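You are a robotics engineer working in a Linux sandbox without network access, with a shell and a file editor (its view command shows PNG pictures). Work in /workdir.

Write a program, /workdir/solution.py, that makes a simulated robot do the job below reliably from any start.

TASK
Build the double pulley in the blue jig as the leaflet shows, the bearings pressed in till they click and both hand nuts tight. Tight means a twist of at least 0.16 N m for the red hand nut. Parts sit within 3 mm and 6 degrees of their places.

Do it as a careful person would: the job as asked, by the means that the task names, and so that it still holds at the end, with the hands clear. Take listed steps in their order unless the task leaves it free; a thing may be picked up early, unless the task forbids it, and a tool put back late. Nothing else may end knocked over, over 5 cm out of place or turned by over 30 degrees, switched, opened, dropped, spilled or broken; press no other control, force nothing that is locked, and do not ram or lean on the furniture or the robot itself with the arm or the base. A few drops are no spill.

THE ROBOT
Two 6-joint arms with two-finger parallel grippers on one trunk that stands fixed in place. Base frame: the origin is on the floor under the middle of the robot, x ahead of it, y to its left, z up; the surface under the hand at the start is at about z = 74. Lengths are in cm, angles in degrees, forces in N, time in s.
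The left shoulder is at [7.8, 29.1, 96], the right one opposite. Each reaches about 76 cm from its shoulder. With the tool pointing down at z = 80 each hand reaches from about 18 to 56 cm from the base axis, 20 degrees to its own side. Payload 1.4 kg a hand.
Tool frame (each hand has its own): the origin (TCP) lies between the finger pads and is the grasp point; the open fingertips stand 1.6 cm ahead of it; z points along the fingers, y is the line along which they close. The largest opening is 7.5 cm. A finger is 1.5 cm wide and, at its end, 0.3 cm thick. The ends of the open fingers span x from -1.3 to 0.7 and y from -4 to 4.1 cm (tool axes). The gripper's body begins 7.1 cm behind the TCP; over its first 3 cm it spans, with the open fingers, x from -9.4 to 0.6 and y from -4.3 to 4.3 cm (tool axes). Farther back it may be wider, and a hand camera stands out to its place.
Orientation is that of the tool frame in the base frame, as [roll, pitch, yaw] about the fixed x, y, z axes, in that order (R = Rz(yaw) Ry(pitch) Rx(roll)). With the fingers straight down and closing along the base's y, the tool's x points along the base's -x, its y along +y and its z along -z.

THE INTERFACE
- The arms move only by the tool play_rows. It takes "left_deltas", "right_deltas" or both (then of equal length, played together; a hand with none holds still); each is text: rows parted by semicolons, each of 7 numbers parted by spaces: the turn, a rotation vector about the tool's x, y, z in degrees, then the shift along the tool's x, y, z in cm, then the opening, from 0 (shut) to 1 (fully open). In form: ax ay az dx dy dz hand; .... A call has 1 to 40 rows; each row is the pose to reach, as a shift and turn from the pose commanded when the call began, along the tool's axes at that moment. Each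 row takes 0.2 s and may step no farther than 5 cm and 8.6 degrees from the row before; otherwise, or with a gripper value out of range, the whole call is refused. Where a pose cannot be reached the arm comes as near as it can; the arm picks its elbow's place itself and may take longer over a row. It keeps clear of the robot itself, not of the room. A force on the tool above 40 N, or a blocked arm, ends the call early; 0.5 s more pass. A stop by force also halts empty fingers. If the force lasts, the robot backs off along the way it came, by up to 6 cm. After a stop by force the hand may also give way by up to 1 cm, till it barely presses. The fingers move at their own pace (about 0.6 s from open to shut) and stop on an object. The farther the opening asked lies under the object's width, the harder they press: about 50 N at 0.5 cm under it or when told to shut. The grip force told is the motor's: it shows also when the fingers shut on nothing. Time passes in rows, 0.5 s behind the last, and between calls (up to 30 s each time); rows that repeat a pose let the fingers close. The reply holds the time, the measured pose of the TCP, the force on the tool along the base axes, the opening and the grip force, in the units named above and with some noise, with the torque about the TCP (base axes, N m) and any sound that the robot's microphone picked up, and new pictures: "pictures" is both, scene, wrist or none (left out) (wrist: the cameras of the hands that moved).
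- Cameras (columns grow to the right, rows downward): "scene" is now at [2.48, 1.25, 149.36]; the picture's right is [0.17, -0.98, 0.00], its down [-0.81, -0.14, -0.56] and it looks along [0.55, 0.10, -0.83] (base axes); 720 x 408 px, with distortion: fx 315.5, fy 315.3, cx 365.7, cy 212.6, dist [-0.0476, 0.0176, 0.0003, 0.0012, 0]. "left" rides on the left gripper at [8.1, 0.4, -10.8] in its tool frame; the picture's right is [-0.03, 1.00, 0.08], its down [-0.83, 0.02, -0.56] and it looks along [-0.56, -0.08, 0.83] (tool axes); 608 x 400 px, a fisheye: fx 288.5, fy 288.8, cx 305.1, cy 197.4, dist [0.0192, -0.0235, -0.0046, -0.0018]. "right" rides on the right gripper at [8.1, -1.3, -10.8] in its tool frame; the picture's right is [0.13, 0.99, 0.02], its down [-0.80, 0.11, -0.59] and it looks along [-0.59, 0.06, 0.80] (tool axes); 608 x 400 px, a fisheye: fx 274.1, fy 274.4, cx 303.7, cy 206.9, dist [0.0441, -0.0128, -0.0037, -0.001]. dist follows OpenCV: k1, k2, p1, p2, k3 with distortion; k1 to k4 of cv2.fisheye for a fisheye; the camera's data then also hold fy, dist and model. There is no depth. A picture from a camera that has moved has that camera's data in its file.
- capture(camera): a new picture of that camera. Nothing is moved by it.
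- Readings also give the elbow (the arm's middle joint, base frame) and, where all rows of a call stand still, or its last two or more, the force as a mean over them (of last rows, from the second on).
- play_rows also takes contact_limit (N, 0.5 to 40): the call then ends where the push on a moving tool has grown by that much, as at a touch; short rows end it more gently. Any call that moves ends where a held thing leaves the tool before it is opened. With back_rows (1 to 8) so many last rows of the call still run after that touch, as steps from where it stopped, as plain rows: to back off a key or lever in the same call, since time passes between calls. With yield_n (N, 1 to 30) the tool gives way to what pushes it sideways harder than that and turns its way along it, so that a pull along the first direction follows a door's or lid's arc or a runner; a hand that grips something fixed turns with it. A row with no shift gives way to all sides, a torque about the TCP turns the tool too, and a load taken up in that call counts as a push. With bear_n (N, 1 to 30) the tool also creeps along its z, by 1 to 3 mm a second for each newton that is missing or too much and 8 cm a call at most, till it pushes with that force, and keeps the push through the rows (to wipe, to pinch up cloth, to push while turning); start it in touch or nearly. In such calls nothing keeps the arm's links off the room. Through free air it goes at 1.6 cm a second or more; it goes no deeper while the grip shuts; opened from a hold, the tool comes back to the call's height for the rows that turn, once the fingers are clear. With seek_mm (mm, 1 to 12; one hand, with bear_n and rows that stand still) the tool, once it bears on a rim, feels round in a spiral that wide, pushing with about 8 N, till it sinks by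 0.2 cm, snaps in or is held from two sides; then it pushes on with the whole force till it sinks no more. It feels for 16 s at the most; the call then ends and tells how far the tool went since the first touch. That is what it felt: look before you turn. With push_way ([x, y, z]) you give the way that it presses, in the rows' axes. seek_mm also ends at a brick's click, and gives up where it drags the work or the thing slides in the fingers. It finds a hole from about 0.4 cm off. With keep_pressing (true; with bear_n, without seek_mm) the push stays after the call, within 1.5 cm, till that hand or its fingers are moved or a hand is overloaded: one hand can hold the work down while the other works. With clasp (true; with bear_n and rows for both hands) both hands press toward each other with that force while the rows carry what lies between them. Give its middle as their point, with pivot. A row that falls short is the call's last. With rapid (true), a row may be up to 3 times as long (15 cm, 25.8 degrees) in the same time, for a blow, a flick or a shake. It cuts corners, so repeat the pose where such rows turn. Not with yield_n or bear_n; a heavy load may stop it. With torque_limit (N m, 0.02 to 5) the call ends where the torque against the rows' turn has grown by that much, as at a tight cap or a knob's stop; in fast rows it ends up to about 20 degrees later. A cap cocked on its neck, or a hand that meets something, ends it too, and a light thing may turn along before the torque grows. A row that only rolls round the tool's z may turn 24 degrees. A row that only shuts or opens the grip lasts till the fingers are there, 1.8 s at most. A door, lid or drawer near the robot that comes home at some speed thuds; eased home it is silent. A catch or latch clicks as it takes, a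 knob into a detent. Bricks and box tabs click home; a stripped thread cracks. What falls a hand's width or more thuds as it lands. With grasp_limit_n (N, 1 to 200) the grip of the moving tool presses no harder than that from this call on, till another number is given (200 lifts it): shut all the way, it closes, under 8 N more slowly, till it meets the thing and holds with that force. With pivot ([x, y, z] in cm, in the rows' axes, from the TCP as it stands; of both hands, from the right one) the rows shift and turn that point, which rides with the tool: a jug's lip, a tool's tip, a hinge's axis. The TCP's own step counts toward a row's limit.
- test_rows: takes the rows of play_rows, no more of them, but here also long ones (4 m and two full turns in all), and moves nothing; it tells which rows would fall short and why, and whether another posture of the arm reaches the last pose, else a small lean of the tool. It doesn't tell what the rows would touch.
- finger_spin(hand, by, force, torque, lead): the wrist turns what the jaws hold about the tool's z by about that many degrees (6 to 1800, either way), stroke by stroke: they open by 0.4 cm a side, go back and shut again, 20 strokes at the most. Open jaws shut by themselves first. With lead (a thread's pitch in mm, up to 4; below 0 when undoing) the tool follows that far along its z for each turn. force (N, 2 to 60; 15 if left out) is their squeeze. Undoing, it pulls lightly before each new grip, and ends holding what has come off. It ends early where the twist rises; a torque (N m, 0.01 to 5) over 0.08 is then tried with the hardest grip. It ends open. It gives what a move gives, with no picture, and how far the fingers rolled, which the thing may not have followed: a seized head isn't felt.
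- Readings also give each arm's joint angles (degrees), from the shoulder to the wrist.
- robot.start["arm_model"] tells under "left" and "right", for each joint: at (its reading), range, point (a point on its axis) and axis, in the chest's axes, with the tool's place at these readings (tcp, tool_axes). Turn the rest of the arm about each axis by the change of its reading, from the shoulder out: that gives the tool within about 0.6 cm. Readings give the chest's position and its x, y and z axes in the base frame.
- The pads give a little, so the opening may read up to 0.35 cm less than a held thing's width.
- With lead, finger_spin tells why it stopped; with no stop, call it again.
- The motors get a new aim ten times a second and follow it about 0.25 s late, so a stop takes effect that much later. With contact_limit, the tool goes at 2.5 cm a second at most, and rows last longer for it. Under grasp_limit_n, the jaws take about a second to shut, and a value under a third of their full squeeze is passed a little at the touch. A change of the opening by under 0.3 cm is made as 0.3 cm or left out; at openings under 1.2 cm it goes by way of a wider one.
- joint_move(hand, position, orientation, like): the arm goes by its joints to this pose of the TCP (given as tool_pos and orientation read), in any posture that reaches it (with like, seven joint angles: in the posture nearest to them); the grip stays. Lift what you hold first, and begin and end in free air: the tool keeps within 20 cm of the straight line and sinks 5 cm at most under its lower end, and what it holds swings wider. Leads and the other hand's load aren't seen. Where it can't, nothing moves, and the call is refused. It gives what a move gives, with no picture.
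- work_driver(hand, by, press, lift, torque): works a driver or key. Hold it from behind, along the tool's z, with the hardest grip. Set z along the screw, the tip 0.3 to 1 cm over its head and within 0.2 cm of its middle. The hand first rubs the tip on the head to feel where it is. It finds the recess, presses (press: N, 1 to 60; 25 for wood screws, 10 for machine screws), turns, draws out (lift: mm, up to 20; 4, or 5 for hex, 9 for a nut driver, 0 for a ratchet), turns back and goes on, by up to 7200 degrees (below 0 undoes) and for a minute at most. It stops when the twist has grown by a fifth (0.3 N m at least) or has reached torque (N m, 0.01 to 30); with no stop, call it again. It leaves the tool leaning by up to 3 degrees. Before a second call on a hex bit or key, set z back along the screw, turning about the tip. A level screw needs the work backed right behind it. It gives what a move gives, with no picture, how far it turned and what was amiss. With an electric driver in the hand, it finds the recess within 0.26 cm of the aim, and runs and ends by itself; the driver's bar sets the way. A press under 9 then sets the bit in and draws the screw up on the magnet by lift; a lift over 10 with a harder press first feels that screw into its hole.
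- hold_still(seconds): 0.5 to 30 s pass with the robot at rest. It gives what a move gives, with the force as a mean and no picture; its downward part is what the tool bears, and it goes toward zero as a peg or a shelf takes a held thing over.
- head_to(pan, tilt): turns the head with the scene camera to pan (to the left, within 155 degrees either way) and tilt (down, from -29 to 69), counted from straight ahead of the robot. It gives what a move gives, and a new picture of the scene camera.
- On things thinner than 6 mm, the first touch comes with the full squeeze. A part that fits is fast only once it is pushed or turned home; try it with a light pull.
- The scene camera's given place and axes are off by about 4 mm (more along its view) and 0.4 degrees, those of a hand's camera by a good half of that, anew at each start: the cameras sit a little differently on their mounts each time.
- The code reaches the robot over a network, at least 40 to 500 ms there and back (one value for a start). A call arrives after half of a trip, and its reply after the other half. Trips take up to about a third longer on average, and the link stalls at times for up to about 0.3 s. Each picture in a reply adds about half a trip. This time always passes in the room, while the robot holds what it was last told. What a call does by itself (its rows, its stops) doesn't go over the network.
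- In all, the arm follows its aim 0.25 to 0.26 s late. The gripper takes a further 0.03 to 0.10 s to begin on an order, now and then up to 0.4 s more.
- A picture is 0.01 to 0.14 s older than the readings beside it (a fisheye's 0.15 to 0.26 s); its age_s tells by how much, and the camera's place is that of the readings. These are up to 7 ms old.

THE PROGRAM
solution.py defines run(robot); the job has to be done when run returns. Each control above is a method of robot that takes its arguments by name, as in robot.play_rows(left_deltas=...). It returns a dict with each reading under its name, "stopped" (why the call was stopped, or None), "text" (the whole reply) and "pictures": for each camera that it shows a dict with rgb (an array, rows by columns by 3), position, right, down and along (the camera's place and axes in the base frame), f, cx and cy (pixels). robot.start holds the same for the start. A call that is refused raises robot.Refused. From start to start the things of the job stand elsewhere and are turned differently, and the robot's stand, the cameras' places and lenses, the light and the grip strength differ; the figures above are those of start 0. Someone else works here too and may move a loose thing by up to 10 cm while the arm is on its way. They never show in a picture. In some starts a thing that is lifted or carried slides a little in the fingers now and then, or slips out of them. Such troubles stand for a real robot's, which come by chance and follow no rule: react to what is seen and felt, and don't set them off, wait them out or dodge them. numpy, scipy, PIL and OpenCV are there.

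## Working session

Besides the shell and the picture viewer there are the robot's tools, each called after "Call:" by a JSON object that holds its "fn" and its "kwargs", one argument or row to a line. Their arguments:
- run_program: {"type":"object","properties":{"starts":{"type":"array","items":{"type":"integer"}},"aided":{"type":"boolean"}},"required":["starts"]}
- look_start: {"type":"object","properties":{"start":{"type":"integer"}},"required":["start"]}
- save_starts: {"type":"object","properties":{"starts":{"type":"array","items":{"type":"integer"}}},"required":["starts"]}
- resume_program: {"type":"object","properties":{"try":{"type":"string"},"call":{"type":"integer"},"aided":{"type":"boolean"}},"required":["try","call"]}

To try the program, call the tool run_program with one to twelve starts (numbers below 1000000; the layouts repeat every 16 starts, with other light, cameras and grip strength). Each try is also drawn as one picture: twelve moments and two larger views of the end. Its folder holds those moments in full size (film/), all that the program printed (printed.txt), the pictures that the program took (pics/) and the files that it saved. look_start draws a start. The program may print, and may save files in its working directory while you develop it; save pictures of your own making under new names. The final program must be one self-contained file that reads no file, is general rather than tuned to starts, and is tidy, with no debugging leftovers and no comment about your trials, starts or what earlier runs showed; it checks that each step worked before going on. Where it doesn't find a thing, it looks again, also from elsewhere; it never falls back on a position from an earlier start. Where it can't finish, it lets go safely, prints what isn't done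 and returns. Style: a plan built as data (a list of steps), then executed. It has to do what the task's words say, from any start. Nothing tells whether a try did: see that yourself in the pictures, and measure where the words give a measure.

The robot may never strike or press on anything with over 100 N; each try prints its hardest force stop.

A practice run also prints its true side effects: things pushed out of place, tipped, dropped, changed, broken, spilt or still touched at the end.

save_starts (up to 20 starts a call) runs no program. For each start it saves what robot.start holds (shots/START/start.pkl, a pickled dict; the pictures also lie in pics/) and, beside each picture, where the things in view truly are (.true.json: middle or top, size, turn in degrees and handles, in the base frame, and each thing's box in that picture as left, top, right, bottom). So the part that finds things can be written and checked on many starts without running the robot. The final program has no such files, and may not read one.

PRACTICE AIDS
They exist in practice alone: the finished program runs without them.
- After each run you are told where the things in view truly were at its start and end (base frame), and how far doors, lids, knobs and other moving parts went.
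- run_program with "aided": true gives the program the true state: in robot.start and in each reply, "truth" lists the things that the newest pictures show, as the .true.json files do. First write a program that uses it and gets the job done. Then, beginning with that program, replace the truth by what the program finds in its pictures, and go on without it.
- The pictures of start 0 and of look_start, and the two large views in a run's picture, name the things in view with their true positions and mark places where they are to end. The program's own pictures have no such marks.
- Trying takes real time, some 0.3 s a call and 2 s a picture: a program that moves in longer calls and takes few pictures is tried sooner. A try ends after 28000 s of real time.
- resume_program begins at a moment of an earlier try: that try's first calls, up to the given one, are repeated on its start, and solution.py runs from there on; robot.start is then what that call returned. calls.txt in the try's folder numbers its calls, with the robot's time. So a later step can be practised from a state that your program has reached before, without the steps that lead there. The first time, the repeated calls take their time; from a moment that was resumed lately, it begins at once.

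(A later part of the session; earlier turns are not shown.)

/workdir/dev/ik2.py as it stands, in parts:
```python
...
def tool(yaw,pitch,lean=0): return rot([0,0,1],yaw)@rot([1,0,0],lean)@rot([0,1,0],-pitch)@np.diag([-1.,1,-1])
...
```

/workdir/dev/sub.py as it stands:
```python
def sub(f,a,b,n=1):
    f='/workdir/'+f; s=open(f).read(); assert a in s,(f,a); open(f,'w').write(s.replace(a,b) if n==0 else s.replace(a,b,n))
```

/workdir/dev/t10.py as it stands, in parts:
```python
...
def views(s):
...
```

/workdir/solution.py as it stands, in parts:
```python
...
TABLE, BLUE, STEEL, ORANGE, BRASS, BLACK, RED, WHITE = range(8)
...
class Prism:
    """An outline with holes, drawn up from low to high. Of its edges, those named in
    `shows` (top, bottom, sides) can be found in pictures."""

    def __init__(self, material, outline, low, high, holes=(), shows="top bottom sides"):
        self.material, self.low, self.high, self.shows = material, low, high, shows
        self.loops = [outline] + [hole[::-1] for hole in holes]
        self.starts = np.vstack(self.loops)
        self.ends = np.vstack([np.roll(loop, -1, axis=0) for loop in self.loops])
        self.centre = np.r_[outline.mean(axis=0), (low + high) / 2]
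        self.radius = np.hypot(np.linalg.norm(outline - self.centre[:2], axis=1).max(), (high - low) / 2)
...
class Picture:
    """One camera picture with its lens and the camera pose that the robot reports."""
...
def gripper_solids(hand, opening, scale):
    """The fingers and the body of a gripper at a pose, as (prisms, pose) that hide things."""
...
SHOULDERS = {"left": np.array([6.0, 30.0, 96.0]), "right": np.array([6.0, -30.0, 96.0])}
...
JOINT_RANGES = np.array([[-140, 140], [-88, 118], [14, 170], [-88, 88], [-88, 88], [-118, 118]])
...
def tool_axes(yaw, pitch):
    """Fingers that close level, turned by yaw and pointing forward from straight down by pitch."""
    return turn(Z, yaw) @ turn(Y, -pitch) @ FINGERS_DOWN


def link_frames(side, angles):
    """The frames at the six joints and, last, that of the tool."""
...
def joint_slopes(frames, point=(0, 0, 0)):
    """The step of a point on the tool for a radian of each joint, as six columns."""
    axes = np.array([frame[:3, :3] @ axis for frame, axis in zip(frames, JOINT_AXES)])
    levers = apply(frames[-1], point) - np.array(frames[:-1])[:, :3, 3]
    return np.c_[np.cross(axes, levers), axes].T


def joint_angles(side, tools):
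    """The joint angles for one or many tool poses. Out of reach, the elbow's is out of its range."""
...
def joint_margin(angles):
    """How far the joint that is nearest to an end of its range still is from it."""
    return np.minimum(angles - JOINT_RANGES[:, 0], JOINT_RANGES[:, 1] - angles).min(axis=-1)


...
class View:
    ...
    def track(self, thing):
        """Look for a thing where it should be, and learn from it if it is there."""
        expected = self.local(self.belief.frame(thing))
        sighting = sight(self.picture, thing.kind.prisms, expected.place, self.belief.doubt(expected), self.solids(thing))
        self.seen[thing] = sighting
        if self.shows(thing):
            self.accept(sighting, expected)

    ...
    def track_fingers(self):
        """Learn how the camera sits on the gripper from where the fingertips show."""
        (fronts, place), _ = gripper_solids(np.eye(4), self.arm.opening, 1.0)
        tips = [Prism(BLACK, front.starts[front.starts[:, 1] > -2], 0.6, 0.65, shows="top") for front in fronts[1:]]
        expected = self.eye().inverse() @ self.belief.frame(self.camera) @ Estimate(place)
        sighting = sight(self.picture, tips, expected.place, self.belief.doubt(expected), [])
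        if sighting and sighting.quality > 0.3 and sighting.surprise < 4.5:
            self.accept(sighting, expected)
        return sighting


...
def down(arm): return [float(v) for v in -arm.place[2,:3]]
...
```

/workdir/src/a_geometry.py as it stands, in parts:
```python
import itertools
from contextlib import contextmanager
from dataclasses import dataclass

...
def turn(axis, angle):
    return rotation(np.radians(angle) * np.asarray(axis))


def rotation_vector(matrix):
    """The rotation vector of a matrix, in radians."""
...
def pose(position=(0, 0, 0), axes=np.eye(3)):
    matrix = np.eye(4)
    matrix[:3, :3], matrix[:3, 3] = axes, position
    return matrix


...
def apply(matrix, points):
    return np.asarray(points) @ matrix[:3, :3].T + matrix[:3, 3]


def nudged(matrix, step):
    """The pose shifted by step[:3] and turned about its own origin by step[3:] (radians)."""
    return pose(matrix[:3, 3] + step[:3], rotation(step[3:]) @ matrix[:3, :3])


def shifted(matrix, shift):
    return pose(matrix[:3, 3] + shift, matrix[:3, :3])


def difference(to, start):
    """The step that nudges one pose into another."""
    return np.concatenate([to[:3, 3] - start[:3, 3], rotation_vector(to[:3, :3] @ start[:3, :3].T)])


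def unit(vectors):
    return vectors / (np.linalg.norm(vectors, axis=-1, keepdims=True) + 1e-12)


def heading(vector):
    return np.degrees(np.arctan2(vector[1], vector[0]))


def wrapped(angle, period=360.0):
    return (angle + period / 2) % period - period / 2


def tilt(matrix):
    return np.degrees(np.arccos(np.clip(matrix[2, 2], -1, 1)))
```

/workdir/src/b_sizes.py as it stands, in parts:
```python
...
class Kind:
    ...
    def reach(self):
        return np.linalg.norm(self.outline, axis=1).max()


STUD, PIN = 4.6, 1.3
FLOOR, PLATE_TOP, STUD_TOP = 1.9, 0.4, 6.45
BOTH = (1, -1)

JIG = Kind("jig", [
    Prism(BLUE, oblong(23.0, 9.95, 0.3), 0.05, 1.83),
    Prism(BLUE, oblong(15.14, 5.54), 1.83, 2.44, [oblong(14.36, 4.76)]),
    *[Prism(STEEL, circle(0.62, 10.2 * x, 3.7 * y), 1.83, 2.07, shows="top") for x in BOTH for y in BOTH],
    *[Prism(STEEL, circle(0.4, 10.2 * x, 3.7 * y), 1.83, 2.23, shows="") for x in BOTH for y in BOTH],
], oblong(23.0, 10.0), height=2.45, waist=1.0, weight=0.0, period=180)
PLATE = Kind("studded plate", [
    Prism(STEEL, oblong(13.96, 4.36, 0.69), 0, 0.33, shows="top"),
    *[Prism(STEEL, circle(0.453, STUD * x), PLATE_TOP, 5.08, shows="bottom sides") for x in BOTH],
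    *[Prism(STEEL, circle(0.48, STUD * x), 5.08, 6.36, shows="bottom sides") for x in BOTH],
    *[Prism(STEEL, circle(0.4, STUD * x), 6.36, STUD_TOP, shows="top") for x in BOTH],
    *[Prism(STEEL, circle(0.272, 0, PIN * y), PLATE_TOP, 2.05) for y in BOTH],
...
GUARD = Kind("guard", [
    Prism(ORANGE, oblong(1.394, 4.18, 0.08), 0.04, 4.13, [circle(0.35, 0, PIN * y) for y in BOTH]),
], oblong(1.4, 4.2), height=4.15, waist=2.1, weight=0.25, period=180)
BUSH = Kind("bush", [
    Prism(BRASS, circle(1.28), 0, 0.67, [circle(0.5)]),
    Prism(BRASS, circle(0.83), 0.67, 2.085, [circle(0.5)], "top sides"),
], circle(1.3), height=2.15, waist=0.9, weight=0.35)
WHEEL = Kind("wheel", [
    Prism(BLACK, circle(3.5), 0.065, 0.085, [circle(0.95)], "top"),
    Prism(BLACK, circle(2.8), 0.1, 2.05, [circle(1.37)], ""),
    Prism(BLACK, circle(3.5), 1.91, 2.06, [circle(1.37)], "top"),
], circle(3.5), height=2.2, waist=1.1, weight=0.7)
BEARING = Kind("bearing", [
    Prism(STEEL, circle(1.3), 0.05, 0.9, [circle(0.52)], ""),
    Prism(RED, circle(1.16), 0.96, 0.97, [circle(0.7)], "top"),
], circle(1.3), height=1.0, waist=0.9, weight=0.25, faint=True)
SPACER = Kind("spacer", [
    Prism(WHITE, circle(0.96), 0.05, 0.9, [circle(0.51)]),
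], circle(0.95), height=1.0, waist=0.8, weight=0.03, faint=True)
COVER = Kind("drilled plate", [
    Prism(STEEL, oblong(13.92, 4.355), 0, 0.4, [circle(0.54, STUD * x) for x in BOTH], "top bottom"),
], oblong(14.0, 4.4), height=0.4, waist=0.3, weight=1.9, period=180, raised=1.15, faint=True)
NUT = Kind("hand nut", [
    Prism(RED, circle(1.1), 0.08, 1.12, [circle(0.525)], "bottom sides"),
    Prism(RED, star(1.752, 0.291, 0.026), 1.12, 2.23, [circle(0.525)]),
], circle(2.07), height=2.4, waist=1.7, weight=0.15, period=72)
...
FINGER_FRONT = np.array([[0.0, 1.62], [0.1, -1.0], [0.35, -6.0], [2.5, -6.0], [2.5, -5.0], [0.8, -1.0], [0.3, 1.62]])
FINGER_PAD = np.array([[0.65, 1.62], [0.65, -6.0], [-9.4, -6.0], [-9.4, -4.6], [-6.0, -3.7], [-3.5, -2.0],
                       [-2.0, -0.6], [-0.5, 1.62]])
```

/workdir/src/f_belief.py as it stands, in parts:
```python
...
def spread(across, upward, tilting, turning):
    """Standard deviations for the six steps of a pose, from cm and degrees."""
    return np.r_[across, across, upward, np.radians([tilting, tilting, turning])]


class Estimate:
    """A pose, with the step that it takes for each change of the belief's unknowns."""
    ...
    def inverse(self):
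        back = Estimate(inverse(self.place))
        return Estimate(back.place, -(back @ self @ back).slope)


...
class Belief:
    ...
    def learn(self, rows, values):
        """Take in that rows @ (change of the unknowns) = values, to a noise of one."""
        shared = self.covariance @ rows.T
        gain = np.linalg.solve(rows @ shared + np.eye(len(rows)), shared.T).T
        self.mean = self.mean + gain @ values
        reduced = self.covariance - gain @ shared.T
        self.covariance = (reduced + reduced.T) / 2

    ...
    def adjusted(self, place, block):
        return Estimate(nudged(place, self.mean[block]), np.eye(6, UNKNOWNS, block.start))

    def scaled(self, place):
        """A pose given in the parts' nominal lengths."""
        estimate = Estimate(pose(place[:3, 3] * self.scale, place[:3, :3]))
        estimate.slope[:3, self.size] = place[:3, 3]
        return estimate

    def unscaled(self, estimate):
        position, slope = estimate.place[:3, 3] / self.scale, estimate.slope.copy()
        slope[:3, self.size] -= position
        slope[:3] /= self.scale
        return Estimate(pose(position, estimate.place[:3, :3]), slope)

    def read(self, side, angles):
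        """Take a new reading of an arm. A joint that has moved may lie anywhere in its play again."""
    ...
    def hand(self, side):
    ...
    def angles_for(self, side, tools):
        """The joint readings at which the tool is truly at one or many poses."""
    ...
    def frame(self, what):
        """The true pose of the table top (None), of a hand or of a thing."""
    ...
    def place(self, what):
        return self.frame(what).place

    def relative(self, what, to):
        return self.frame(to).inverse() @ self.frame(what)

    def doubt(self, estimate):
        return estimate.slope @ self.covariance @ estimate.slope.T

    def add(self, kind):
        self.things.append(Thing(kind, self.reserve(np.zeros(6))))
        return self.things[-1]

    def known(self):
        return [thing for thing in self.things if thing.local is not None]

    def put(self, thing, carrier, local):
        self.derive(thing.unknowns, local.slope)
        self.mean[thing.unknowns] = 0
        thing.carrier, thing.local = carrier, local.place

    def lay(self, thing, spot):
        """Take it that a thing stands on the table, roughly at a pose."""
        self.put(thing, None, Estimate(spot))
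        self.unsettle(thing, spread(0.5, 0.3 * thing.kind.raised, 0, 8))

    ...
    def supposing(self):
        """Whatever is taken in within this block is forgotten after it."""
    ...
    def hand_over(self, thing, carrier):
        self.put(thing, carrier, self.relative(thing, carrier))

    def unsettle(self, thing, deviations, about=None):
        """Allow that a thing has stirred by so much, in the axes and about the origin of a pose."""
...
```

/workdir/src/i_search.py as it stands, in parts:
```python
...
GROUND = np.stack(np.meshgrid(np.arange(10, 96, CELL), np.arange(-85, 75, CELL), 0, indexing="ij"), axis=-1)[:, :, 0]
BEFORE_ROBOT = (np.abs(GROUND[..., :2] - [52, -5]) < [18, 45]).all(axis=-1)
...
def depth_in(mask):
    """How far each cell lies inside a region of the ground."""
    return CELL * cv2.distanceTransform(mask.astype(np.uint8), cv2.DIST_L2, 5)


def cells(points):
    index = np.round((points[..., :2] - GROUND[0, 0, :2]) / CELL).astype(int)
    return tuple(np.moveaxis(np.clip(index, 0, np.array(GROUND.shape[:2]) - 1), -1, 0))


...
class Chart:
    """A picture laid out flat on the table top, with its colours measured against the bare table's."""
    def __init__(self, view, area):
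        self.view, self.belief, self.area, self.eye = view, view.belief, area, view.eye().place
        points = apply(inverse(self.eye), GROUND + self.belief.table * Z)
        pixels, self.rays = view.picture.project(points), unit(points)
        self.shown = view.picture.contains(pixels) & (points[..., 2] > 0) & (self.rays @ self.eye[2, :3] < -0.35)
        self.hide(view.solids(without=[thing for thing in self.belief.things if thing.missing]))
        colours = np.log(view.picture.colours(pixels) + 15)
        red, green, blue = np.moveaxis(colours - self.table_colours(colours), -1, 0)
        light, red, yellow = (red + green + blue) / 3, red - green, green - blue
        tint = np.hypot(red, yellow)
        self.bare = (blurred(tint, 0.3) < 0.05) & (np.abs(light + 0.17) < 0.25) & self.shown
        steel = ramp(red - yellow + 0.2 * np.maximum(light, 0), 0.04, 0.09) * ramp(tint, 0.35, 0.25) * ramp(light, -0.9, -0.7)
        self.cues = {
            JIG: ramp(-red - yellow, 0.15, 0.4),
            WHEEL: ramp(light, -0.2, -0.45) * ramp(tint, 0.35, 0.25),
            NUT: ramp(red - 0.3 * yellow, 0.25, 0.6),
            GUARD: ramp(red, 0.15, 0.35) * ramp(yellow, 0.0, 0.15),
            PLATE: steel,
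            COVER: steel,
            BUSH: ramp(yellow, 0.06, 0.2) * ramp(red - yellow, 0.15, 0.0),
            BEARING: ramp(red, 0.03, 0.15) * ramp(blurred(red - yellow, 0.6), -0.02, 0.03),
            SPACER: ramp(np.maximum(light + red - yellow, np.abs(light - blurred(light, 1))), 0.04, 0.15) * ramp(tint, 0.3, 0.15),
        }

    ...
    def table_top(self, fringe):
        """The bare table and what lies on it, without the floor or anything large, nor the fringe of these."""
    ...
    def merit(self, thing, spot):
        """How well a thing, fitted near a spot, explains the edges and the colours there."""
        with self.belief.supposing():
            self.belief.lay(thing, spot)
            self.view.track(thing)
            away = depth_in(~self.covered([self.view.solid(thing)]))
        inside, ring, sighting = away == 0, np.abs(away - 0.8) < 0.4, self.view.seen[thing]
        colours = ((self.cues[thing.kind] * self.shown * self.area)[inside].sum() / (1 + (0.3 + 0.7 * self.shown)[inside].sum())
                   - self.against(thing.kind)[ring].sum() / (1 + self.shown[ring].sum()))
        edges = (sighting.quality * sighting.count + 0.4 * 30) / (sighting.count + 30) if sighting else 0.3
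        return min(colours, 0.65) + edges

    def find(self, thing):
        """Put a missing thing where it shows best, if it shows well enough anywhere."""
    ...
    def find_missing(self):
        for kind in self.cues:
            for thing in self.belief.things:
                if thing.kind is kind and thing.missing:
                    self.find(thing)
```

View /workdir/dev/v0.png

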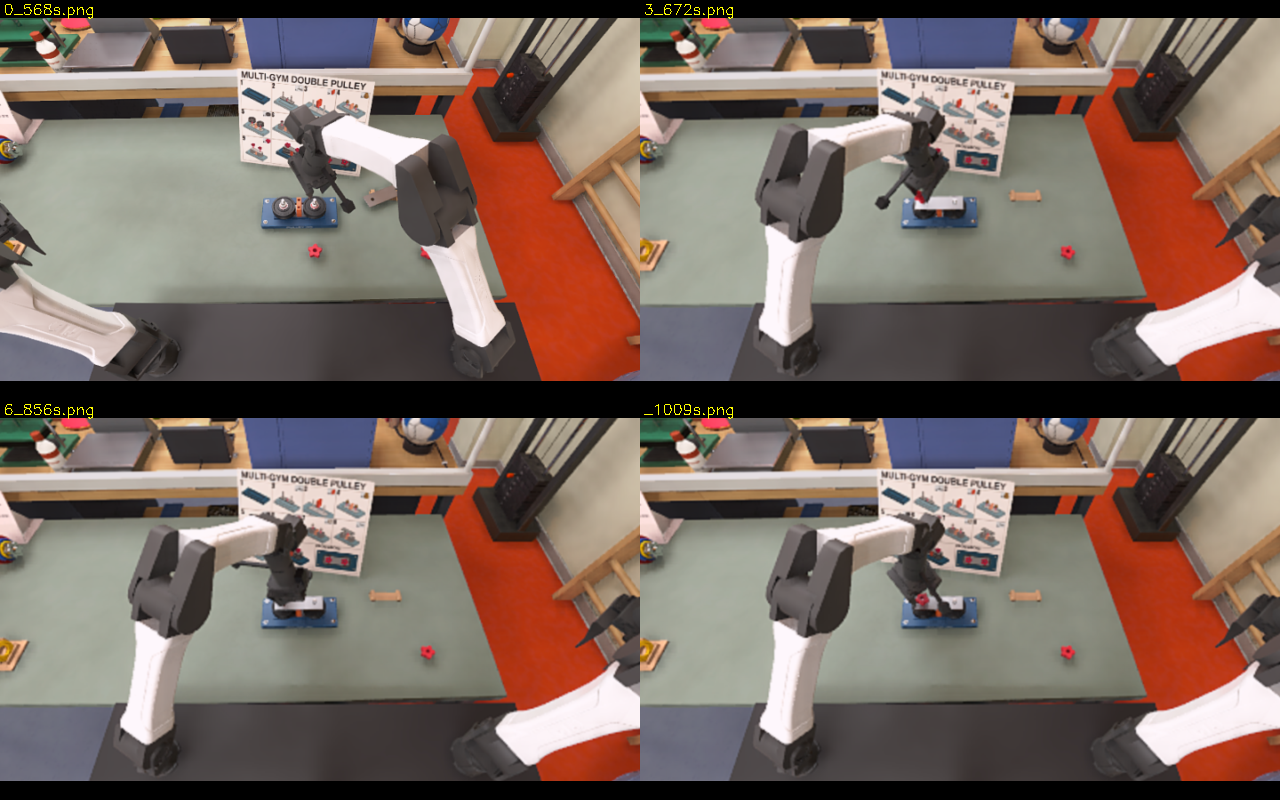

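```bash
cd /workdir && cp -r src src_old && cat > src/g_robot.py <<'E'
# --------------------------------------------------------------------------------------
# Moving the arms. Goals are true poses; the belief turns them into what the motors read.
# --------------------------------------------------------------------------------------

FULL_OPENING = 7.5
TRAVEL_HEIGHT = 11.5
PINCH = np.array([-0.1, 0.0, 1.0])  # the middle of the pads' ends
FINGERTIPS = np.array([[0.65, 0.0, 1.62], [-0.5, 0.0, 1.62]])
FRICTION_LAG = np.array([0.26, 0.5, 0.4, 0.33, 0.2, 0.29])
STIFFNESS = np.radians([8000, 8000, 8000, 1000, 1000, 1000])  # N cm for a degree
BACKLASH = np.array([0.17, 0, 0, 0, 0.1, 0.1])


class Setback(Exception):
    """A step went wrong and has to be tried afresh."""


def eased(count):
    """Shares of a way, from just after 0 up to 1, that start and end gently."""
    return (1 - np.cos(np.linspace(0, np.pi, count + 1)[1:])) / 2


class Body:
    """The robot, its latest readings and the belief that they feed."""

    def __init__(self, robot):
        self.robot, self.belief, self.readings, self.clicks = robot, Belief(), dict(robot.start), 0
        self.arms = {side: Arm(self, side) for side in SHOULDERS}

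    def call(self, control, **arguments):
        try:
            reply = getattr(self.robot, control)(**arguments)
        except self.robot.Refused as refusal:
            raise Setback(f"the robot refused {control}: {refusal}") from refusal
        self.readings.update(reply)
        self.clicks += len(re.findall(r"heard:.*(?:snap|click)", reply["text"]))
        for side, arm in self.arms.items():
            self.belief.read(side, arm.angles)
        return reply

    def use(self, side):
        """One arm, with the other out of its way."""
        for arm in self.arms.values():
            if arm.side != side:
                arm.park()
        return self.arms[side]


class Arm:
    def __init__(self, body, side):
        self.body, self.belief, self.side = body, body.belief, side
        self.command, self.command_is_known, self.gap = self.reading, True, FULL_OPENING
        self.held, self.held_width = None, 0.0

    def sensed(self, name):
        return np.asarray(self.body.readings[f"{self.side}_{name}"], float)

    @property
    def reading(self):
        return pose(self.sensed("tool_pos"), Rotation.from_euler("xyz", self.sensed("orientation"), True).as_matrix())

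    @property
    def angles(self):
        return joint_angles(self.side, self.reading)

    @property
    def opening(self):
        return float(self.sensed("opening"))

    @property
    def place(self):
        return self.belief.place(self.side)

    @property
    def load(self):
        """The pose of the held thing in the tool's frame."""
        return self.belief.relative(self.held, self.side).place

    def play(self, commands, **options):
        """Send poses as the motors read them, one a row. Returns why it stopped, or None."""
        rows = [self.command]
        for command in commands:
            start, step = rows[-1], difference(command, rows[-1])
            count = int(max(np.linalg.norm(step[:3]) / 4.8, np.degrees(np.linalg.norm(step[3:])) / 8.3)) + 1
            rows += [nudged(start, step * (index + 1) / count) for index in range(count)]
        for first in range(1, len(rows), 40):
            steps = inverse(self.command) @ np.array(rows[first:first + 40])
            table = [[*np.degrees(rotation_vector(step[:3, :3])), *step[:3, 3], self.gap / FULL_OPENING] for step in steps]
            text = "; ".join(" ".join(f"{value:.4f}" for value in row) for row in table)
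            reply = self.body.call("play_rows", **{f"{self.side}_deltas": text}, **options)
            stopped = reply["stopped"] or ("out of reach" if "out of reach" in reply["text"] else None)
            if stopped:
                self.command, self.command_is_known = self.reading, False
                return stopped
            self.command = rows[first:first + 40][-1]
        return None

    def strain(self, angles, force, point):
        """How far the soft joints must be told to go on for a point on the tool to exert a force."""
        return force @ joint_slopes(link_frames(self.side, angles), point)[:3] / STIFFNESS

    def play_angles(self, path, **options):
        if self.held:
            weight, middle = self.held.kind.weight * self.belief.scale ** 3, apply(self.load, Z)
            path = [angles + self.strain(angles, weight * Z, middle) for angles in path]
        return self.play([link_frames(self.side, angles)[-1] for angles in np.clip(path, *JOINT_RANGES.T)], **options)

    def move(self, path):
        stopped = self.play_angles(path)
        if stopped:
            raise Setback(f"the {self.side} arm was stopped: {stopped}")

    def shut(self):
        self.gap = 0.0
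        self.play([self.command] * 2)

    def open(self, gap):
        """Stop pressing on anything, and open the fingers."""
        self.held, self.gap = None, min(gap, FULL_OPENING)
        self.play_angles([self.angles] * 2)

    def swing(self, goal):
        """Move briskly by the joints to a true pose, without dipping on the way."""
        start, end = self.angles, self.belief.angles_for(self.side, goal)
        tools = [link_frames(self.side, angles)[-1] for angles in np.linspace(start, end, 7)]
        steps = np.array([difference(*pair) for pair in itertools.pairwise(tools)]).reshape(-1, 2, 3)
        shares = np.r_[eased(int(6 * (np.linalg.norm(steps, axis=2) / [2.2, np.radians(5.0)]).max()) + 2), 1]
        path = np.array([link_frames(self.side, start + (end - start) * share)[-1] for share in shares])
        path[:, 2, 3] = np.maximum(path[:, 2, 3], min(tools[0][2, 3], tools[-1][2, 3]))
        self.move(joint_angles(self.side, path))

    def glide(self, goal, stride=0.5):
        """Move on a straight line to a true pose, leading each joint by its friction."""
        start, step = self.place, difference(goal, self.place)
        count = int(max(np.linalg.norm(step[:3]) / stride, np.degrees(np.linalg.norm(step[3:])) / 4)) + 3
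        shares = np.r_[0, eased(count)]
        path = self.belief.angles_for(self.side, np.array([nudged(start, step * share) for share in shares]))
        leads = FRICTION_LAG * np.tanh(np.diff(path, axis=0) / np.diff(shares)[:, None] / 0.08)
        self.move([*(path[1:] + leads), path[-1] + leads[-1], path[-1]])

    def rub(self, centre, push, radius, twist, turns=4):
        """Bear down lightly on the held thing and circle with it round a true pose, outward and back."""
        point, shares = self.load[:3, 3], np.linspace(0, 1, 8 * turns + 1)
        sizes, phases = np.interp(shares, [0, 0.7, 1], [0, 1, 0]), 2 * np.pi * turns * shares
        steps = np.zeros((len(shares), 6))
        steps[:, [0, 1, 5]] = np.c_[radius * np.cos(phases), radius * np.sin(phases), np.radians(twist) * np.sin(0.62 * phases)]
        tools = [nudged(centre @ pose(point), size * step) @ pose(-point) for size, step in zip(sizes, steps)]
        path = self.belief.angles_for(self.side, np.array(tools))
        leads = (FRICTION_LAG + BACKLASH) * np.tanh(np.diff(path, axis=0) / 0.05)
        pressed = self.strain(path[0], -push * Z, point)
        self.move([*(path[1:] + leads + pressed), path[-1] + pressed])

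    def orbit(self, start, axis, by, rate, push=0.0, **options):
        """From a true pose, go round the upright through a point. Returns why it stopped, or None."""
        turns = [pose(axis, turn(Z, angle)) @ pose(-axis) for angle in np.linspace(0, by, int(abs(by) / rate) + 2)]
        path = self.belief.angles_for(self.side, np.array(turns[1:]) @ start)
        return self.play_angles([angles + self.strain(angles, -push * Z, PINCH) for angles in path], **options)

    def within_reach(self, tool):
        """A pose, drawn in toward the shoulder as far as it takes to reach it."""
        inward = unit((SHOULDERS[self.side] - tool[:3, 3]) * [1, 1, 0])
        tools = np.array([shifted(tool, inward * distance) for distance in np.arange(0, 20, 0.25)])
        angles = self.belief.angles_for(self.side, tools)
        return tools[np.argmax((joint_margin(angles) > 1.5) & (angles[:, 2] > 34))]

    def above(self, tool):
        """The pose over a given one at which the fingers and their load pass over everything."""
        points = np.vstack([FINGERTIPS, apply(self.load, self.held.kind.corners)]) if self.held else FINGERTIPS
        lowest = apply(tool, points)[:, 2].min() - self.belief.table
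        return self.within_reach(shifted(tool, max(TRAVEL_HEIGHT - lowest, 0) * Z))

    def rise(self):
        if self.above(self.place)[2, 3] > self.place[2, 3] + 0.7:
            self.glide(self.above(self.place), stride=1.0)
        if not self.command_is_known:
            # After a stop the motors' aim is known only roughly; a move to a stated pose fixes it again.
            self.command, self.command_is_known = self.reading, True
            self.body.call("joint_move", hand=self.side, position=self.sensed("tool_pos").tolist(),
                           orientation=self.sensed("orientation").tolist())

    def travel(self, tool, gap=None):
        """Go up, and across to above a true pose."""
        self.rise()
        self.gap = self.gap if gap is None else gap
        self.swing(self.above(tool))

    def park(self):
        outward = np.sign(SHOULDERS[self.side][1])
        parked = pose([22, 55 * outward, 98], tool_axes(55 * outward, 0))
        if np.linalg.norm(difference(parked, self.place)[:3]) > 4:
            self.travel(parked, FULL_OPENING)


E
cat > src/h_eyes.py <<'E'
# --------------------------------------------------------------------------------------
# Looking: every picture refines the belief by the known things in it.
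# --------------------------------------------------------------------------------------

CLEAREST_FIRST = [NUT, WHEEL, GUARD, JIG, BUSH, PLATE, BEARING, SPACER, COVER]


class View:
    """A new picture, tied to the belief about the camera that took it."""

    def __init__(self, body, camera):
        self.belief, self.camera, self.arm = body.belief, camera, body.arms.get(camera)
        self.picture = Picture(body.call("capture", camera=camera)["pictures"][camera])
        self.mount = inverse(self.arm.reading) @ self.picture.reported if self.arm else self.picture.reported
        self.seen = {}

    def eye(self):
        mounted = Estimate(self.mount) @ self.belief.adjusted(np.eye(4), self.belief.mounts[self.camera])
        return self.belief.frame(self.camera) @ mounted if self.arm else mounted

    def expected(self, thing):
        return self.belief.unscaled(self.eye().inverse() @ self.belief.frame(thing))

    def solids(self, things):
        eye, scale = inverse(self.eye().place), self.belief.scale
        places = [eye @ self.belief.place(thing) for thing in things]
        return [(thing.kind.prisms, pose(place[:3, 3] / scale, place[:3, :3])) for thing, place in zip(things, places)]

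    def gripper(self):
        if not self.arm:
            return []
        return gripper_solids(inverse(self.eye().place) @ self.arm.place, self.arm.opening, self.belief.scale)

    def sight(self, thing):
        expected = self.expected(thing)
        others = self.solids([other for other in self.belief.known() if other is not thing]) + self.gripper()
        return sight(self.picture, thing.kind.prisms, expected.place, self.belief.doubt(expected), others)

    def shows(self, thing):
        sighting = self.seen.get(thing)
        return bool(sighting) and sighting.quality > (0.3 if thing.kind.faint else 0.42) and sighting.surprise < 6.5

    def track(self, thing):
        """Look for a thing where it should be, and learn from it if it is there."""
        sighting = self.seen[thing] = self.sight(thing)
        if self.shows(thing):
            self.belief.learn(sighting.rows @ self.expected(thing).slope, sighting.values)

    def track_all(self, but=None):
        for thing in sorted(self.belief.known(), key=lambda thing: CLEAREST_FIRST.index(thing.kind)):
            if thing is not but:
                self.track(thing)

    def follow(self, thing, stir, about=None):
        """Track all things, last one that has likely stirred a little and may have been jolted far more."""
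        self.track_all(but=thing)
        self.belief.unsettle(thing, stir, about)
        calm = self.sight(thing)
        with self.belief.supposing():
            self.belief.unsettle(thing, 10 * stir, about)
            jolted = self.sight(thing)
        if calm and jolted and jolted.quality > calm.quality + (0.06 if calm.surprise < 5 else 0):
            self.belief.unsettle(thing, 10 * stir, about)
        self.track(thing)

    def align(self):
        """Track all things while the camera's pose is still vague: begin with the one that makes the rest fit best."""
        self.track_fingers()
        merits = {}
        for anchor in self.belief.known():
            if anchor.kind.reach > 2:
                with self.belief.supposing():
                    self.track(anchor)
                    if self.shows(anchor):
                        self.track_all(but=anchor)
                        merits[anchor] = sum(self.seen[thing].quality - 0.4 for thing in self.seen if self.shows(thing))
        if not merits:
            raise Setback(f"the {self.camera} camera shows none of the known things")
        anchor = max(merits, key=merits.get)
        self.track(anchor)
        self.track_all(but=anchor)

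    def track_fingers(self):
        """Learn how the camera sits on the gripper from where the fingertips show."""
        (fronts, place), _ = gripper_solids(np.eye(4), self.arm.opening, 1.0)
        tips = [Prism(BLACK, front.starts[front.starts[:, 1] > -2], 0.6, 0.65, shows="top") for front in fronts[1:]]
        expected = self.eye().inverse() @ self.belief.frame(self.camera) @ Estimate(place)
        sighting = sight(self.picture, tips, expected.place, self.belief.doubt(expected), [])
        if sighting and sighting.quality > 0.3 and sighting.surprise < 6.5:
            self.belief.learn(sighting.rows @ expected.slope, sighting.values)


E
cat > src/j_workplace.py <<'E'
# --------------------------------------------------------------------------------------
# The workplace: what lies where, and the looking around that keeps this up to date.
# --------------------------------------------------------------------------------------

PARTS = [PLATE, GUARD, COVER] + 2 * [BUSH, WHEEL, BEARING, SPACER, NUT]


class Workplace:
    def __init__(self, body):
        self.body, self.belief = body, body.belief
        self.jig, self.parts = self.belief.add(JIG), [self.belief.add(kind) for kind in PARTS]
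        self.area = BEFORE_ROBOT  # the cells where parts may lie
        self.to_leaflet = None  # for each cell, how far it lies before the leaflet's foot
        self.rest = None  # the pose of the rest on which the drilled plate waits

    def loose(self, kind=None):
        return [thing for thing in self.parts if thing.carrier is None and kind in (None, thing.kind)]

    def overview(self, pan):
        for arm in self.body.arms.values():
            arm.park()
        self.body.call("head_to", pan=pan, tilt=58)
        return View(self.body, "scene")

    def outlook(self, side, bearing, radius):
        """A view from a hand's camera, from high up."""
        position = (SHOULDERS[side] + turn(Z, bearing) @ X * radius) * [1, 1, 0] + (self.belief.table + 22) * Z
        self.body.use(side).travel(pose(position, tool_axes(bearing, 15)), FULL_OPENING)
        return View(self.body, side)

    def survey(self):
        """Find the jig, the table's edges and the parts, and learn how each arm misreads itself."""
        for pan in (0, -25, 25):
            if self.jig.missing:
                self.chart_table(Chart(self.overview(pan), BEFORE_ROBOT))
        if self.jig.missing:
            raise Setback("the jig is nowhere to be seen")
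        for side, shoulder in SHOULDERS.items():
            bearing = heading(self.belief.place(self.jig)[:3, 3] - shoulder)
            self.outlook(side, bearing, 30).align()
            view = self.outlook(side, bearing + shoulder[1], 34)
            view.track_all()
            self.review(view, afresh=(BEARING, SPACER))

    def chart_table(self, chart):
        chart.find(self.jig)
        if self.jig.missing:
            return
        jig = self.belief.relative(self.jig, None).place
        along, behind, _ = np.moveaxis(apply(inverse(jig), GROUND) * np.sign(jig[0, 1]), -1, 0)
        chart.area = chart.table_top(fringe=0) & (np.hypot(along, behind) < 55) & (np.abs(GROUND[..., 1]) < 72)
        chart.find_missing()
        top = chart.table_top(fringe=5)
        leaflet = ~top & (behind > 8) & (np.abs(along) < 32)
        self.area, self.to_leaflet = top & (np.hypot(along, behind) < 62), depth_in(~leaflet) - depth_in(leaflet)

    def review(self, view, afresh=()):
        """Search a picture for the loose things that are not where they were, and for all of some kinds."""
        for thing in self.loose():
            if view.shows(thing) or view.seen.get(thing) and view.seen[thing].count > 30:
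                thing.missing = thing.kind in afresh or not view.shows(thing)
        if any(thing.missing for thing in self.parts):
            Chart(view, self.area).find_missing()
        for cover in self.loose(COVER):
            if not cover.missing and self.belief.relative(cover, None).place[2, 3] > 0.7:
                self.rest = self.belief.relative(cover, None).place

    def lookouts(self, near):
        """Views in which to search: first of the place where a thing was last, then of everywhere."""
        if near is not None:
            side = min(SHOULDERS, key=lambda side: np.linalg.norm(near - SHOULDERS[side]))
            offset = near - SHOULDERS[side]
            for back in (20, 12):
                yield self.outlook(side, heading(offset), max(np.hypot(*offset[:2]) - back, 22))
        yield self.overview(heading(self.belief.place(self.jig)[:3, 3]))
        for side, radius, bearing in itertools.product(SHOULDERS, (24, 40), (-50, -20, 10, 40)):
            yield self.outlook(side, bearing * np.sign(SHOULDERS[side][1]), radius)

    def hunt(self, thing):
        near = None if thing.local is None else self.belief.place(thing)[:3, 3]
        thing.local = None
        for view in self.lookouts(near):
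            view.track_all()
            self.review(view, afresh=(BEARING, SPACER))
            if any(not other.missing for other in self.loose(thing.kind)):
                return
        raise Setback(f"no {thing.kind.name} is to be seen")

    def supply(self, kind):
        """The loose things of a kind whose place is known; if there is none, one is searched for."""
        if all(thing.missing for thing in self.loose(kind)):
            self.hunt(self.loose(kind)[0])
        return [thing for thing in self.loose(kind) if not thing.missing]


E
cat > src/k_planner.py <<'E'
# --------------------------------------------------------------------------------------
# Choosing an arm and a hold. Every choice has a cost, and the cheapest is taken.
# --------------------------------------------------------------------------------------

UNFIT = 60.0  # from this cost on, a choice is not to be tried
PITCHES = np.arange(0, 51, 5)


@dataclass(eq=False)
class Grip:
    """A way to take a part: with the fingertips so far above its foot, at a spot of this width."""
    low: float
    width: float
    gap: float
    yaws: tuple = (0,)
    rolls: tuple = (0,)
    along: float = 0.0

    def hold(self, scale, yaw, pitch, roll=0.0):
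        """The tool's pose in the part's frame."""
        axes = turn(Z, yaw) @ turn(X, roll) @ tool_axes(0, pitch)
        height = self.low * scale - ((FINGERTIPS - PINCH) @ axes[2]).min() - self.width / 2 * abs(axes[2, 1])
        return pose([self.along * scale, 0, height] - axes @ PINCH, axes)


GRIPS = {
    PLATE: [Grip(2.6, 0.9, 4.0, yaws=tuple(range(0, 360, 15)), along=STUD)],
    GUARD: [Grip(2.7, 1.35, 3.5, yaws=(90,)), Grip(2.7, 4.15, 6.0)],
    BUSH: [Grip(0.93, 1.62, 3.5)],
    WHEEL: [Grip(0.4, 6.9, FULL_OPENING)],
    BEARING: [Grip(0.3, 2.45, 4.0)],
    SPACER: [Grip(0.3, 1.78, 3.5)],
    COVER: [Grip(0.0, 4.32, 5.7, rolls=(-12, -6, 0, 6, 12))],
    NUT: [Grip(1.13, 3.9, 6.0)],
}


def hand_spheres(gap):
    """Spheres that fill the fingers, the gripper, the wrist and the camera, as rows of centre and radius."""
    rows = [[8.4, 0, -11.4, 2.3], [-4.4, 0, -16.6, 4.5], [-4.4, 0, -24, 5]]
    rows += [[x, 3.0 * side, -9.8, 3.0] for x in (-6.5, -2.3) for side in BOTH]
    for z, count in ((1.45, 2), (0.8, 3), (0, 3), (-1, 4), (-2, 4), (-3.2, 4), (-5, 5)):
        radius = np.interp(z, FINGER_FRONT[4:, 1], FINGER_FRONT[4:, 0]) / 2
        front = np.interp(z, FINGER_PAD[3:, 1], FINGER_PAD[3:, 0])
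        rows += [[x, side * (gap / 2 + radius), z, radius]
                 for x in np.linspace(front + radius, FINGER_PAD[0, 0] - radius, count) for side in BOTH]
    return np.array(rows)


@dataclass
class Block:
    """An obstacle: a box around a pose, with its upright edges rounded."""
    place: np.ndarray
    half: np.ndarray
    corner: float = 0.0

    def distance(self, points):
        beyond = np.abs(apply(inverse(self.place), points)) - self.half + [self.corner, self.corner, 0]
        aside = np.linalg.norm(np.maximum(beyond[..., :2], 0), axis=-1) + np.minimum(beyond[..., :2].max(axis=-1), 0)
        both = np.stack([aside - self.corner, beyond[..., 2]])
        return np.linalg.norm(np.maximum(both, 0), axis=0) + np.minimum(both.max(axis=0), 0)


ROBOT_SHELF = Block(pose([0, 0, 85]), np.array([15, 42, 15]))


@dataclass
class Carry:
    """How to bring a thing to a pose with one hand."""
    cost: float
    thing: Thing
    side: str
    grip: Grip
    hold: np.ndarray
    goal: np.ndarray


class Planner:
    """Rates tool poses in the workplace as it is now, or with the finished pulley in the jig."""

    def __init__(self, workplace, finished=False):
        self.workplace, self.belief, self.rated = workplace, workplace.belief, {}
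        self.blocks, scale = [ROBOT_SHELF], self.belief.scale
        for thing in self.belief.known():
            for prism in thing.kind.prisms if thing.carrier not in SHOULDERS else []:
                half = np.r_[np.ptp(prism.loops[0], axis=0), prism.high - prism.low] / 2 * scale
                corner = half[:2].min() * (len(prism.loops[0]) > 16)
                self.blocks.append(Block(self.belief.place(thing) @ pose(prism.centre * scale), half, corner))
        if workplace.rest is not None:
            self.blocks.append(Block(self.belief.place(None) @ workplace.rest @ pose(-0.9 * Z), np.array([5.5, 4, 0.4]), 3))
        if finished:
            self.blocks.append(Block(self.belief.place(workplace.jig) @ pose(4.7 * Z), np.array([8.1, 3.5, 4.7]), 3.5))

    def awkwardness(self, side, tools):
        """The cost of the arm's posture at tool poses: near its joints' ends, or stretched."""
        angles = self.belief.angles_for(side, tools)
        margin = joint_margin(angles)
        return (np.maximum(14 - margin, 0) ** 2 / 25 + np.maximum(58 - angles[:, 2], 0) ** 2 / 120
                + np.maximum(38 - angles[:, 2], 0) ** 2 / 4 + (angles[:, 5] / 90) ** 2 + UNFIT * (margin < 1.5))

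    def crowding(self, tools, gap):
        """The cost of what the hand comes near at tool poses."""
        spheres = hand_spheres(gap)
        centres, radii = spheres[:, :3] @ tools[:, :3, :3].transpose(0, 2, 1) + tools[:, None, :3, 3], spheres[:, 3]
        heights = centres[..., 2] - self.belief.table
        distances = [0.87 * self.workplace.to_leaflet[cells(centres)] + 0.45 * heights, heights + 9 * (radii < 2)]
        distances += [block.distance(centres) for block in self.blocks if block.distance(tools[0, :3, 3]) < 22]
        wanted = np.clip(radii, 0.7, 1.5)
        lacks = np.array([np.maximum(1 - (distance - radii) / wanted, 0).max(axis=1) for distance in distances])
        return (2 * lacks ** 2 + 40 * np.maximum(lacks - 1, 0)).sum(axis=0)

    def costs(self, side, tools, gap, lift):
        """The cost of working at tool poses and of rising from them by so much."""
        flat = tools.reshape(-1, 4, 4)
        costs = np.maximum(self.awkwardness(side, flat), self.awkwardness(side, pose(lift * Z) @ flat))
        pitch, roll = np.degrees(np.arcsin([-flat[:, 2, 0], flat[:, 2, 1]]))
        costs += ((pitch - 15) / 20) ** 2 + (roll / 8) ** 2
        if (costs < UNFIT).any():
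            costs[costs < UNFIT] += self.crowding(flat[costs < UNFIT], gap)
        return costs.reshape(tools.shape[:-2])

    def rate(self, side, kind, grip, place):
        """All holds of a grip, and their costs with the part at a pose. Holds in a column are alike for the part."""
        key = side, grip, place.tobytes()
        if key not in self.rated:
            holds = [grip.hold(self.belief.scale, *angles) for angles in itertools.product(grip.yaws, PITCHES, grip.rolls)]
            holds = np.array([pose(axes=turn(Z, angle)) @ holds for angle in np.arange(0, 360, kind.period or 15)])
            in_jig = np.linalg.norm((place - self.belief.place(self.workplace.jig))[:2, 3]) < 6
            costs = self.costs(side, place @ holds, grip.gap, lift=7 if in_jig else 2.5)
            self.rated[key] = holds, costs * (1.5 if in_jig else 1)
        return self.rated[key]

    def carry(self, thing, start, goal):
        """The best way to bring a thing from one pose to another with one hand."""
        options = []
        for side, grip in itertools.product(SHOULDERS, GRIPS[thing.kind]):
            (holds, taking), (_, leaving) = (self.rate(side, thing.kind, grip, place) for place in (start, goal))
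            totals = taking.min(axis=0) + leaving.min(axis=0)
            first, last = (holds[costs[:, totals.argmin()].argmin(), totals.argmin()] for costs in (taking, leaving))
            options.append(Carry(totals.min(), thing, side, grip, first, goal @ last @ inverse(first)))
        return min(options, key=lambda option: option.cost)

    def free_places(self, kind):
        """Poses on the bare table, spread over the arms' reach, with room for a part and the fingers."""
        points = GROUND[::6, ::6] + (self.belief.table + 0.5) * Z
        room = np.min([depth_in(self.workplace.area)[::6, ::6], *(block.distance(points) for block in self.blocks)], axis=0)
        merit = np.minimum(room - kind.reach, 4) - np.linalg.norm((points[..., :2] - [38, 0]) / [15, 30], axis=-1)
        merit[room < kind.reach + 1] = -np.inf
        for _ in range(10):
            point = points[np.unravel_index(merit.argmax(), merit.shape)]
            for yaw in np.arange(0, kind.period or 1, 30) if np.isfinite(merit.max()) else []:
                yield pose(point - 0.5 * Z, turn(Z, yaw))
            merit[np.linalg.norm(points - point, axis=-1) < 7] = -np.inf

    def relay(self, thing, goal, later):
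        """The best first leg of a way that leads by a place on the table; `later` rates the second leg."""
        options = [Carry(np.inf, thing, None, None, None, None)]
        for place in later.free_places(thing.kind):
            options.append(self.carry(thing, self.belief.place(thing), place))
            options[-1].cost += later.carry(thing, place, goal).cost + 3 + 10 * thing.kind.raised
        return min(options, key=lambda option: option.cost)

    def sweep(self, place, grip, span):
        """The cost, arm, pitch and first yaw with which a hand best goes clockwise round a part by a span."""
        options, yaws = [], np.arange(-180, 180, 12)
        for side, pitch in itertools.product(SHOULDERS, (5, 10, 15, 20, 25, 30)):
            holds = np.array([grip.hold(self.belief.scale, yaw, pitch) for yaw in yaws])
            costs = self.costs(side, pose(place[:3, 3]) @ holds, grip.gap, lift=1)
            worst = np.max([np.roll(costs, shift) for shift in range(span // 12 + 1)], axis=0)
            options.append((worst.min(), side, pitch, yaws[worst.argmin()]))
        return min(options)


E
cat > src/l_skills.py <<'E'
# --------------------------------------------------------------------------------------
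# Handling the parts.
# --------------------------------------------------------------------------------------


@dataclass
class Seat:
    """Heights of a part's foot over the studded plate's: where it ends, where it has to find
    a pin or a rim on its way down, and how far short of its end the fingers let it go."""
    height: float
    mouths: tuple
    fall: float = 0.0


SEATS = {
    PLATE: Seat(0.0, (0.36,)),
    GUARD: Seat(PLATE_TOP, (2.05,)),
    BUSH: Seat(PLATE_TOP, (STUD_TOP,)),
    WHEEL: Seat(1.2, (STUD_TOP, 2.55)),
    BEARING: Seat(2.72, (STUD_TOP,), fall=0.5),
    SPACER: Seat(3.65, (STUD_TOP,)),
    COVER: Seat(4.65, (STUD_TOP,)),
    NUT: Seat(6.0, (STUD_TOP,)),
}
NUT_HOME = 5.05
ON_BEARING = Grip(BEARING.height, 0.0, 1.4)
IN_FINGERS = np.r_[0.02, 0.01, 0.02, np.radians([0.4, 1.0, 0.4])]


class Fitter:
    def __init__(self, robot):
        self.body = Body(robot)
        self.belief, self.workplace = self.body.belief, Workplace(self.body)
        self.fitted = {}

    # Looking.

    def watch(self, arm, thing, stir=spread(0.04, 0.0, 0.0, 0.6)):
        view = View(self.body, arm.side)
        view.follow(thing, stir)
        return view

    def watch_load(self, arm):
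        """Make sure that the held thing is still there, and see how it sits in the fingers."""
        if not self.holds(arm):
            raise Setback(f"the {arm.held.kind.name} slipped out of the fingers")
        View(self.body, arm.side).follow(arm.held, IN_FINGERS, arm.place @ pose(PINCH))

    @staticmethod
    def holds(arm):
        return arm.held is not None and arm.opening > arm.held_width - 0.45

    def survey(self):
        self.workplace.survey()

    # Taking and leaving.

    def take(self, carry):
        thing, arm, name = carry.thing, self.body.use(carry.side), carry.thing.kind.name
        planned = self.belief.place(thing) @ carry.hold
        arm.travel(planned, carry.grip.gap)
        self.workplace.review(self.watch(arm, thing))
        if thing.missing or np.abs(difference(self.belief.place(thing) @ carry.hold, planned) / spread(1.5, 1.5, 15, 15)).max() > 1:
            raise Setback(f"the {name} is not where it was")
        self.close_in(arm, thing, carry.hold, (thing.kind.height - carry.grip.low) + 0.8)
        self.grasp(arm, thing, carry.grip)
        arm.glide(arm.within_reach(shifted(arm.place, 3 * Z)), stride=0.7)
        self.watch_load(arm)

    def close_in(self, arm, thing, hold, clearance):
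        """Bring the open fingers down around a thing, checking the way by eye."""
        height = clearance
        for _ in range(9):
            arm.glide(shifted(self.belief.place(thing) @ hold, height * Z), stride=1.0 if height else 0.5)
            if not self.watch(arm, thing).shows(thing):
                thing.missing = True
                raise Setback(f"the {thing.kind.name} does not show between the fingers")
            error = difference(arm.place, self.belief.place(thing) @ hold)[:3]
            if not height and np.abs(error).max() < 0.13 + 0.02 * _:
                return
            blocked = np.abs(error[:2]).max() > 0.35 + 0.05 * _ if height else error[2] > 0.6
            height = clearance if blocked else 0.0
        raise Setback(f"the fingers do not get round the {thing.kind.name}")

    def grasp(self, arm, thing, grip):
        arm.shut()
        if abs(arm.opening - grip.width * self.belief.scale) > 0.35:
            width = arm.opening
            arm.open(grip.gap)
            raise Setback(f"the fingers shut to {width:.1f} cm, which does not suit the {thing.kind.name}")
        self.belief.unsettle(thing, np.r_[0.04, 0.15, 0.03, np.radians([1.0, 0.7, 3.0])], arm.place @ pose(PINCH))
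        self.belief.hand_over(thing, arm.side)
        arm.held, arm.held_width = thing, arm.opening
        self.watch_load(arm)

    def release(self, arm, carrier, gap):
        thing = arm.held
        self.belief.hand_over(thing, carrier)
        arm.open(gap)
        return thing

    def set_down(self, arm, place):
        """Stand the held thing on the table."""
        arm.travel(place @ inverse(arm.load))
        for height, stride in ((1.2, 1.0), (-0.1, 0.25)):
            self.watch_load(arm)
            arm.glide(shifted(place @ inverse(arm.load), height * Z), stride)
        thing = self.release(arm, None, arm.held_width + 2.0)
        self.belief.lay(thing, pose(self.belief.place(thing)[:3, 3] * [1, 1, 0], place[:3, :3]))
        arm.rise()
        self.workplace.review(self.watch(arm, thing))

    def gather(self):
        """Move the parts that the pulley would later bar the hand from."""
        for thing in self.workplace.loose():
            if thing.missing or thing.kind is PLATE:
                continue
            now, later = Planner(self.workplace), Planner(self.workplace, finished=True)
            place = self.belief.place(thing)
            if later.carry(thing, place, place).cost > now.carry(thing, place, place).cost + 12:
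                carry = now.relay(thing, self.seat(thing.kind, 0), later)
                if carry.cost < UNFIT:
                    self.take(carry)
                    self.set_down(self.body.arms[carry.side], carry.goal)

    # Fitting.

    @property
    def base(self):
        return self.fitted.get((PLATE, 0), self.workplace.jig)

    def seat_estimate(self, kind, stud, height=None):
        height = (SEATS[kind].height if height is None else height) + (FLOOR if self.base.kind is JIG else 0)
        return self.belief.frame(self.base) @ self.belief.scaled(pose([stud * STUD, 0, height]))

    def seat(self, kind, stud, height=None):
        return self.seat_estimate(kind, stud, height).place

    def fetch(self, kind, stud):
        """Get a part of a kind into a hand that can bring it to its seat, if need be by way of the table."""
        for _ in range(3):
            things = self.workplace.supply(kind)
            planner, seat = Planner(self.workplace), self.seat(kind, stud)
            direct = min((planner.carry(thing, self.belief.place(thing), seat) for thing in things), key=lambda c: c.cost)
            relay = planner.relay(direct.thing, seat, planner)
            if min(direct.cost, relay.cost) > UNFIT:
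                direct.thing.missing = True
                raise Setback(f"no hand can get at the {kind.name}")
            if direct.cost <= relay.cost:
                self.take(direct)
                return self.body.arms[direct.side], inverse(seat) @ direct.goal, direct.grip
            self.take(relay)
            self.set_down(self.body.arms[relay.side], relay.goal)
        raise Setback(f"the {kind.name} does not come within reach")

    def fit(self, kind, stud):
        """Put a part of a kind on its seat: on one of the studs (1 or -1) or midway between them (0)."""
        arm, turned, grip = self.fetch(kind, stud)
        thing, seat = arm.held, SEATS[kind]

        def goal(height):
            return self.seat(kind, stud, height) @ turned

        arm.travel(goal(seat.height) @ inverse(arm.load))
        self.watch_load(arm)
        for mouth in seat.mouths:
            self.enter(arm, goal, mouth)
        self.slide_down(arm, goal, seat.height + seat.fall)
        if kind is NUT:
            arm.orbit(arm.place, goal(seat.height)[:3, 3], -30, rate=4, push=1.5)
        self.release(arm, None, grip.gap)
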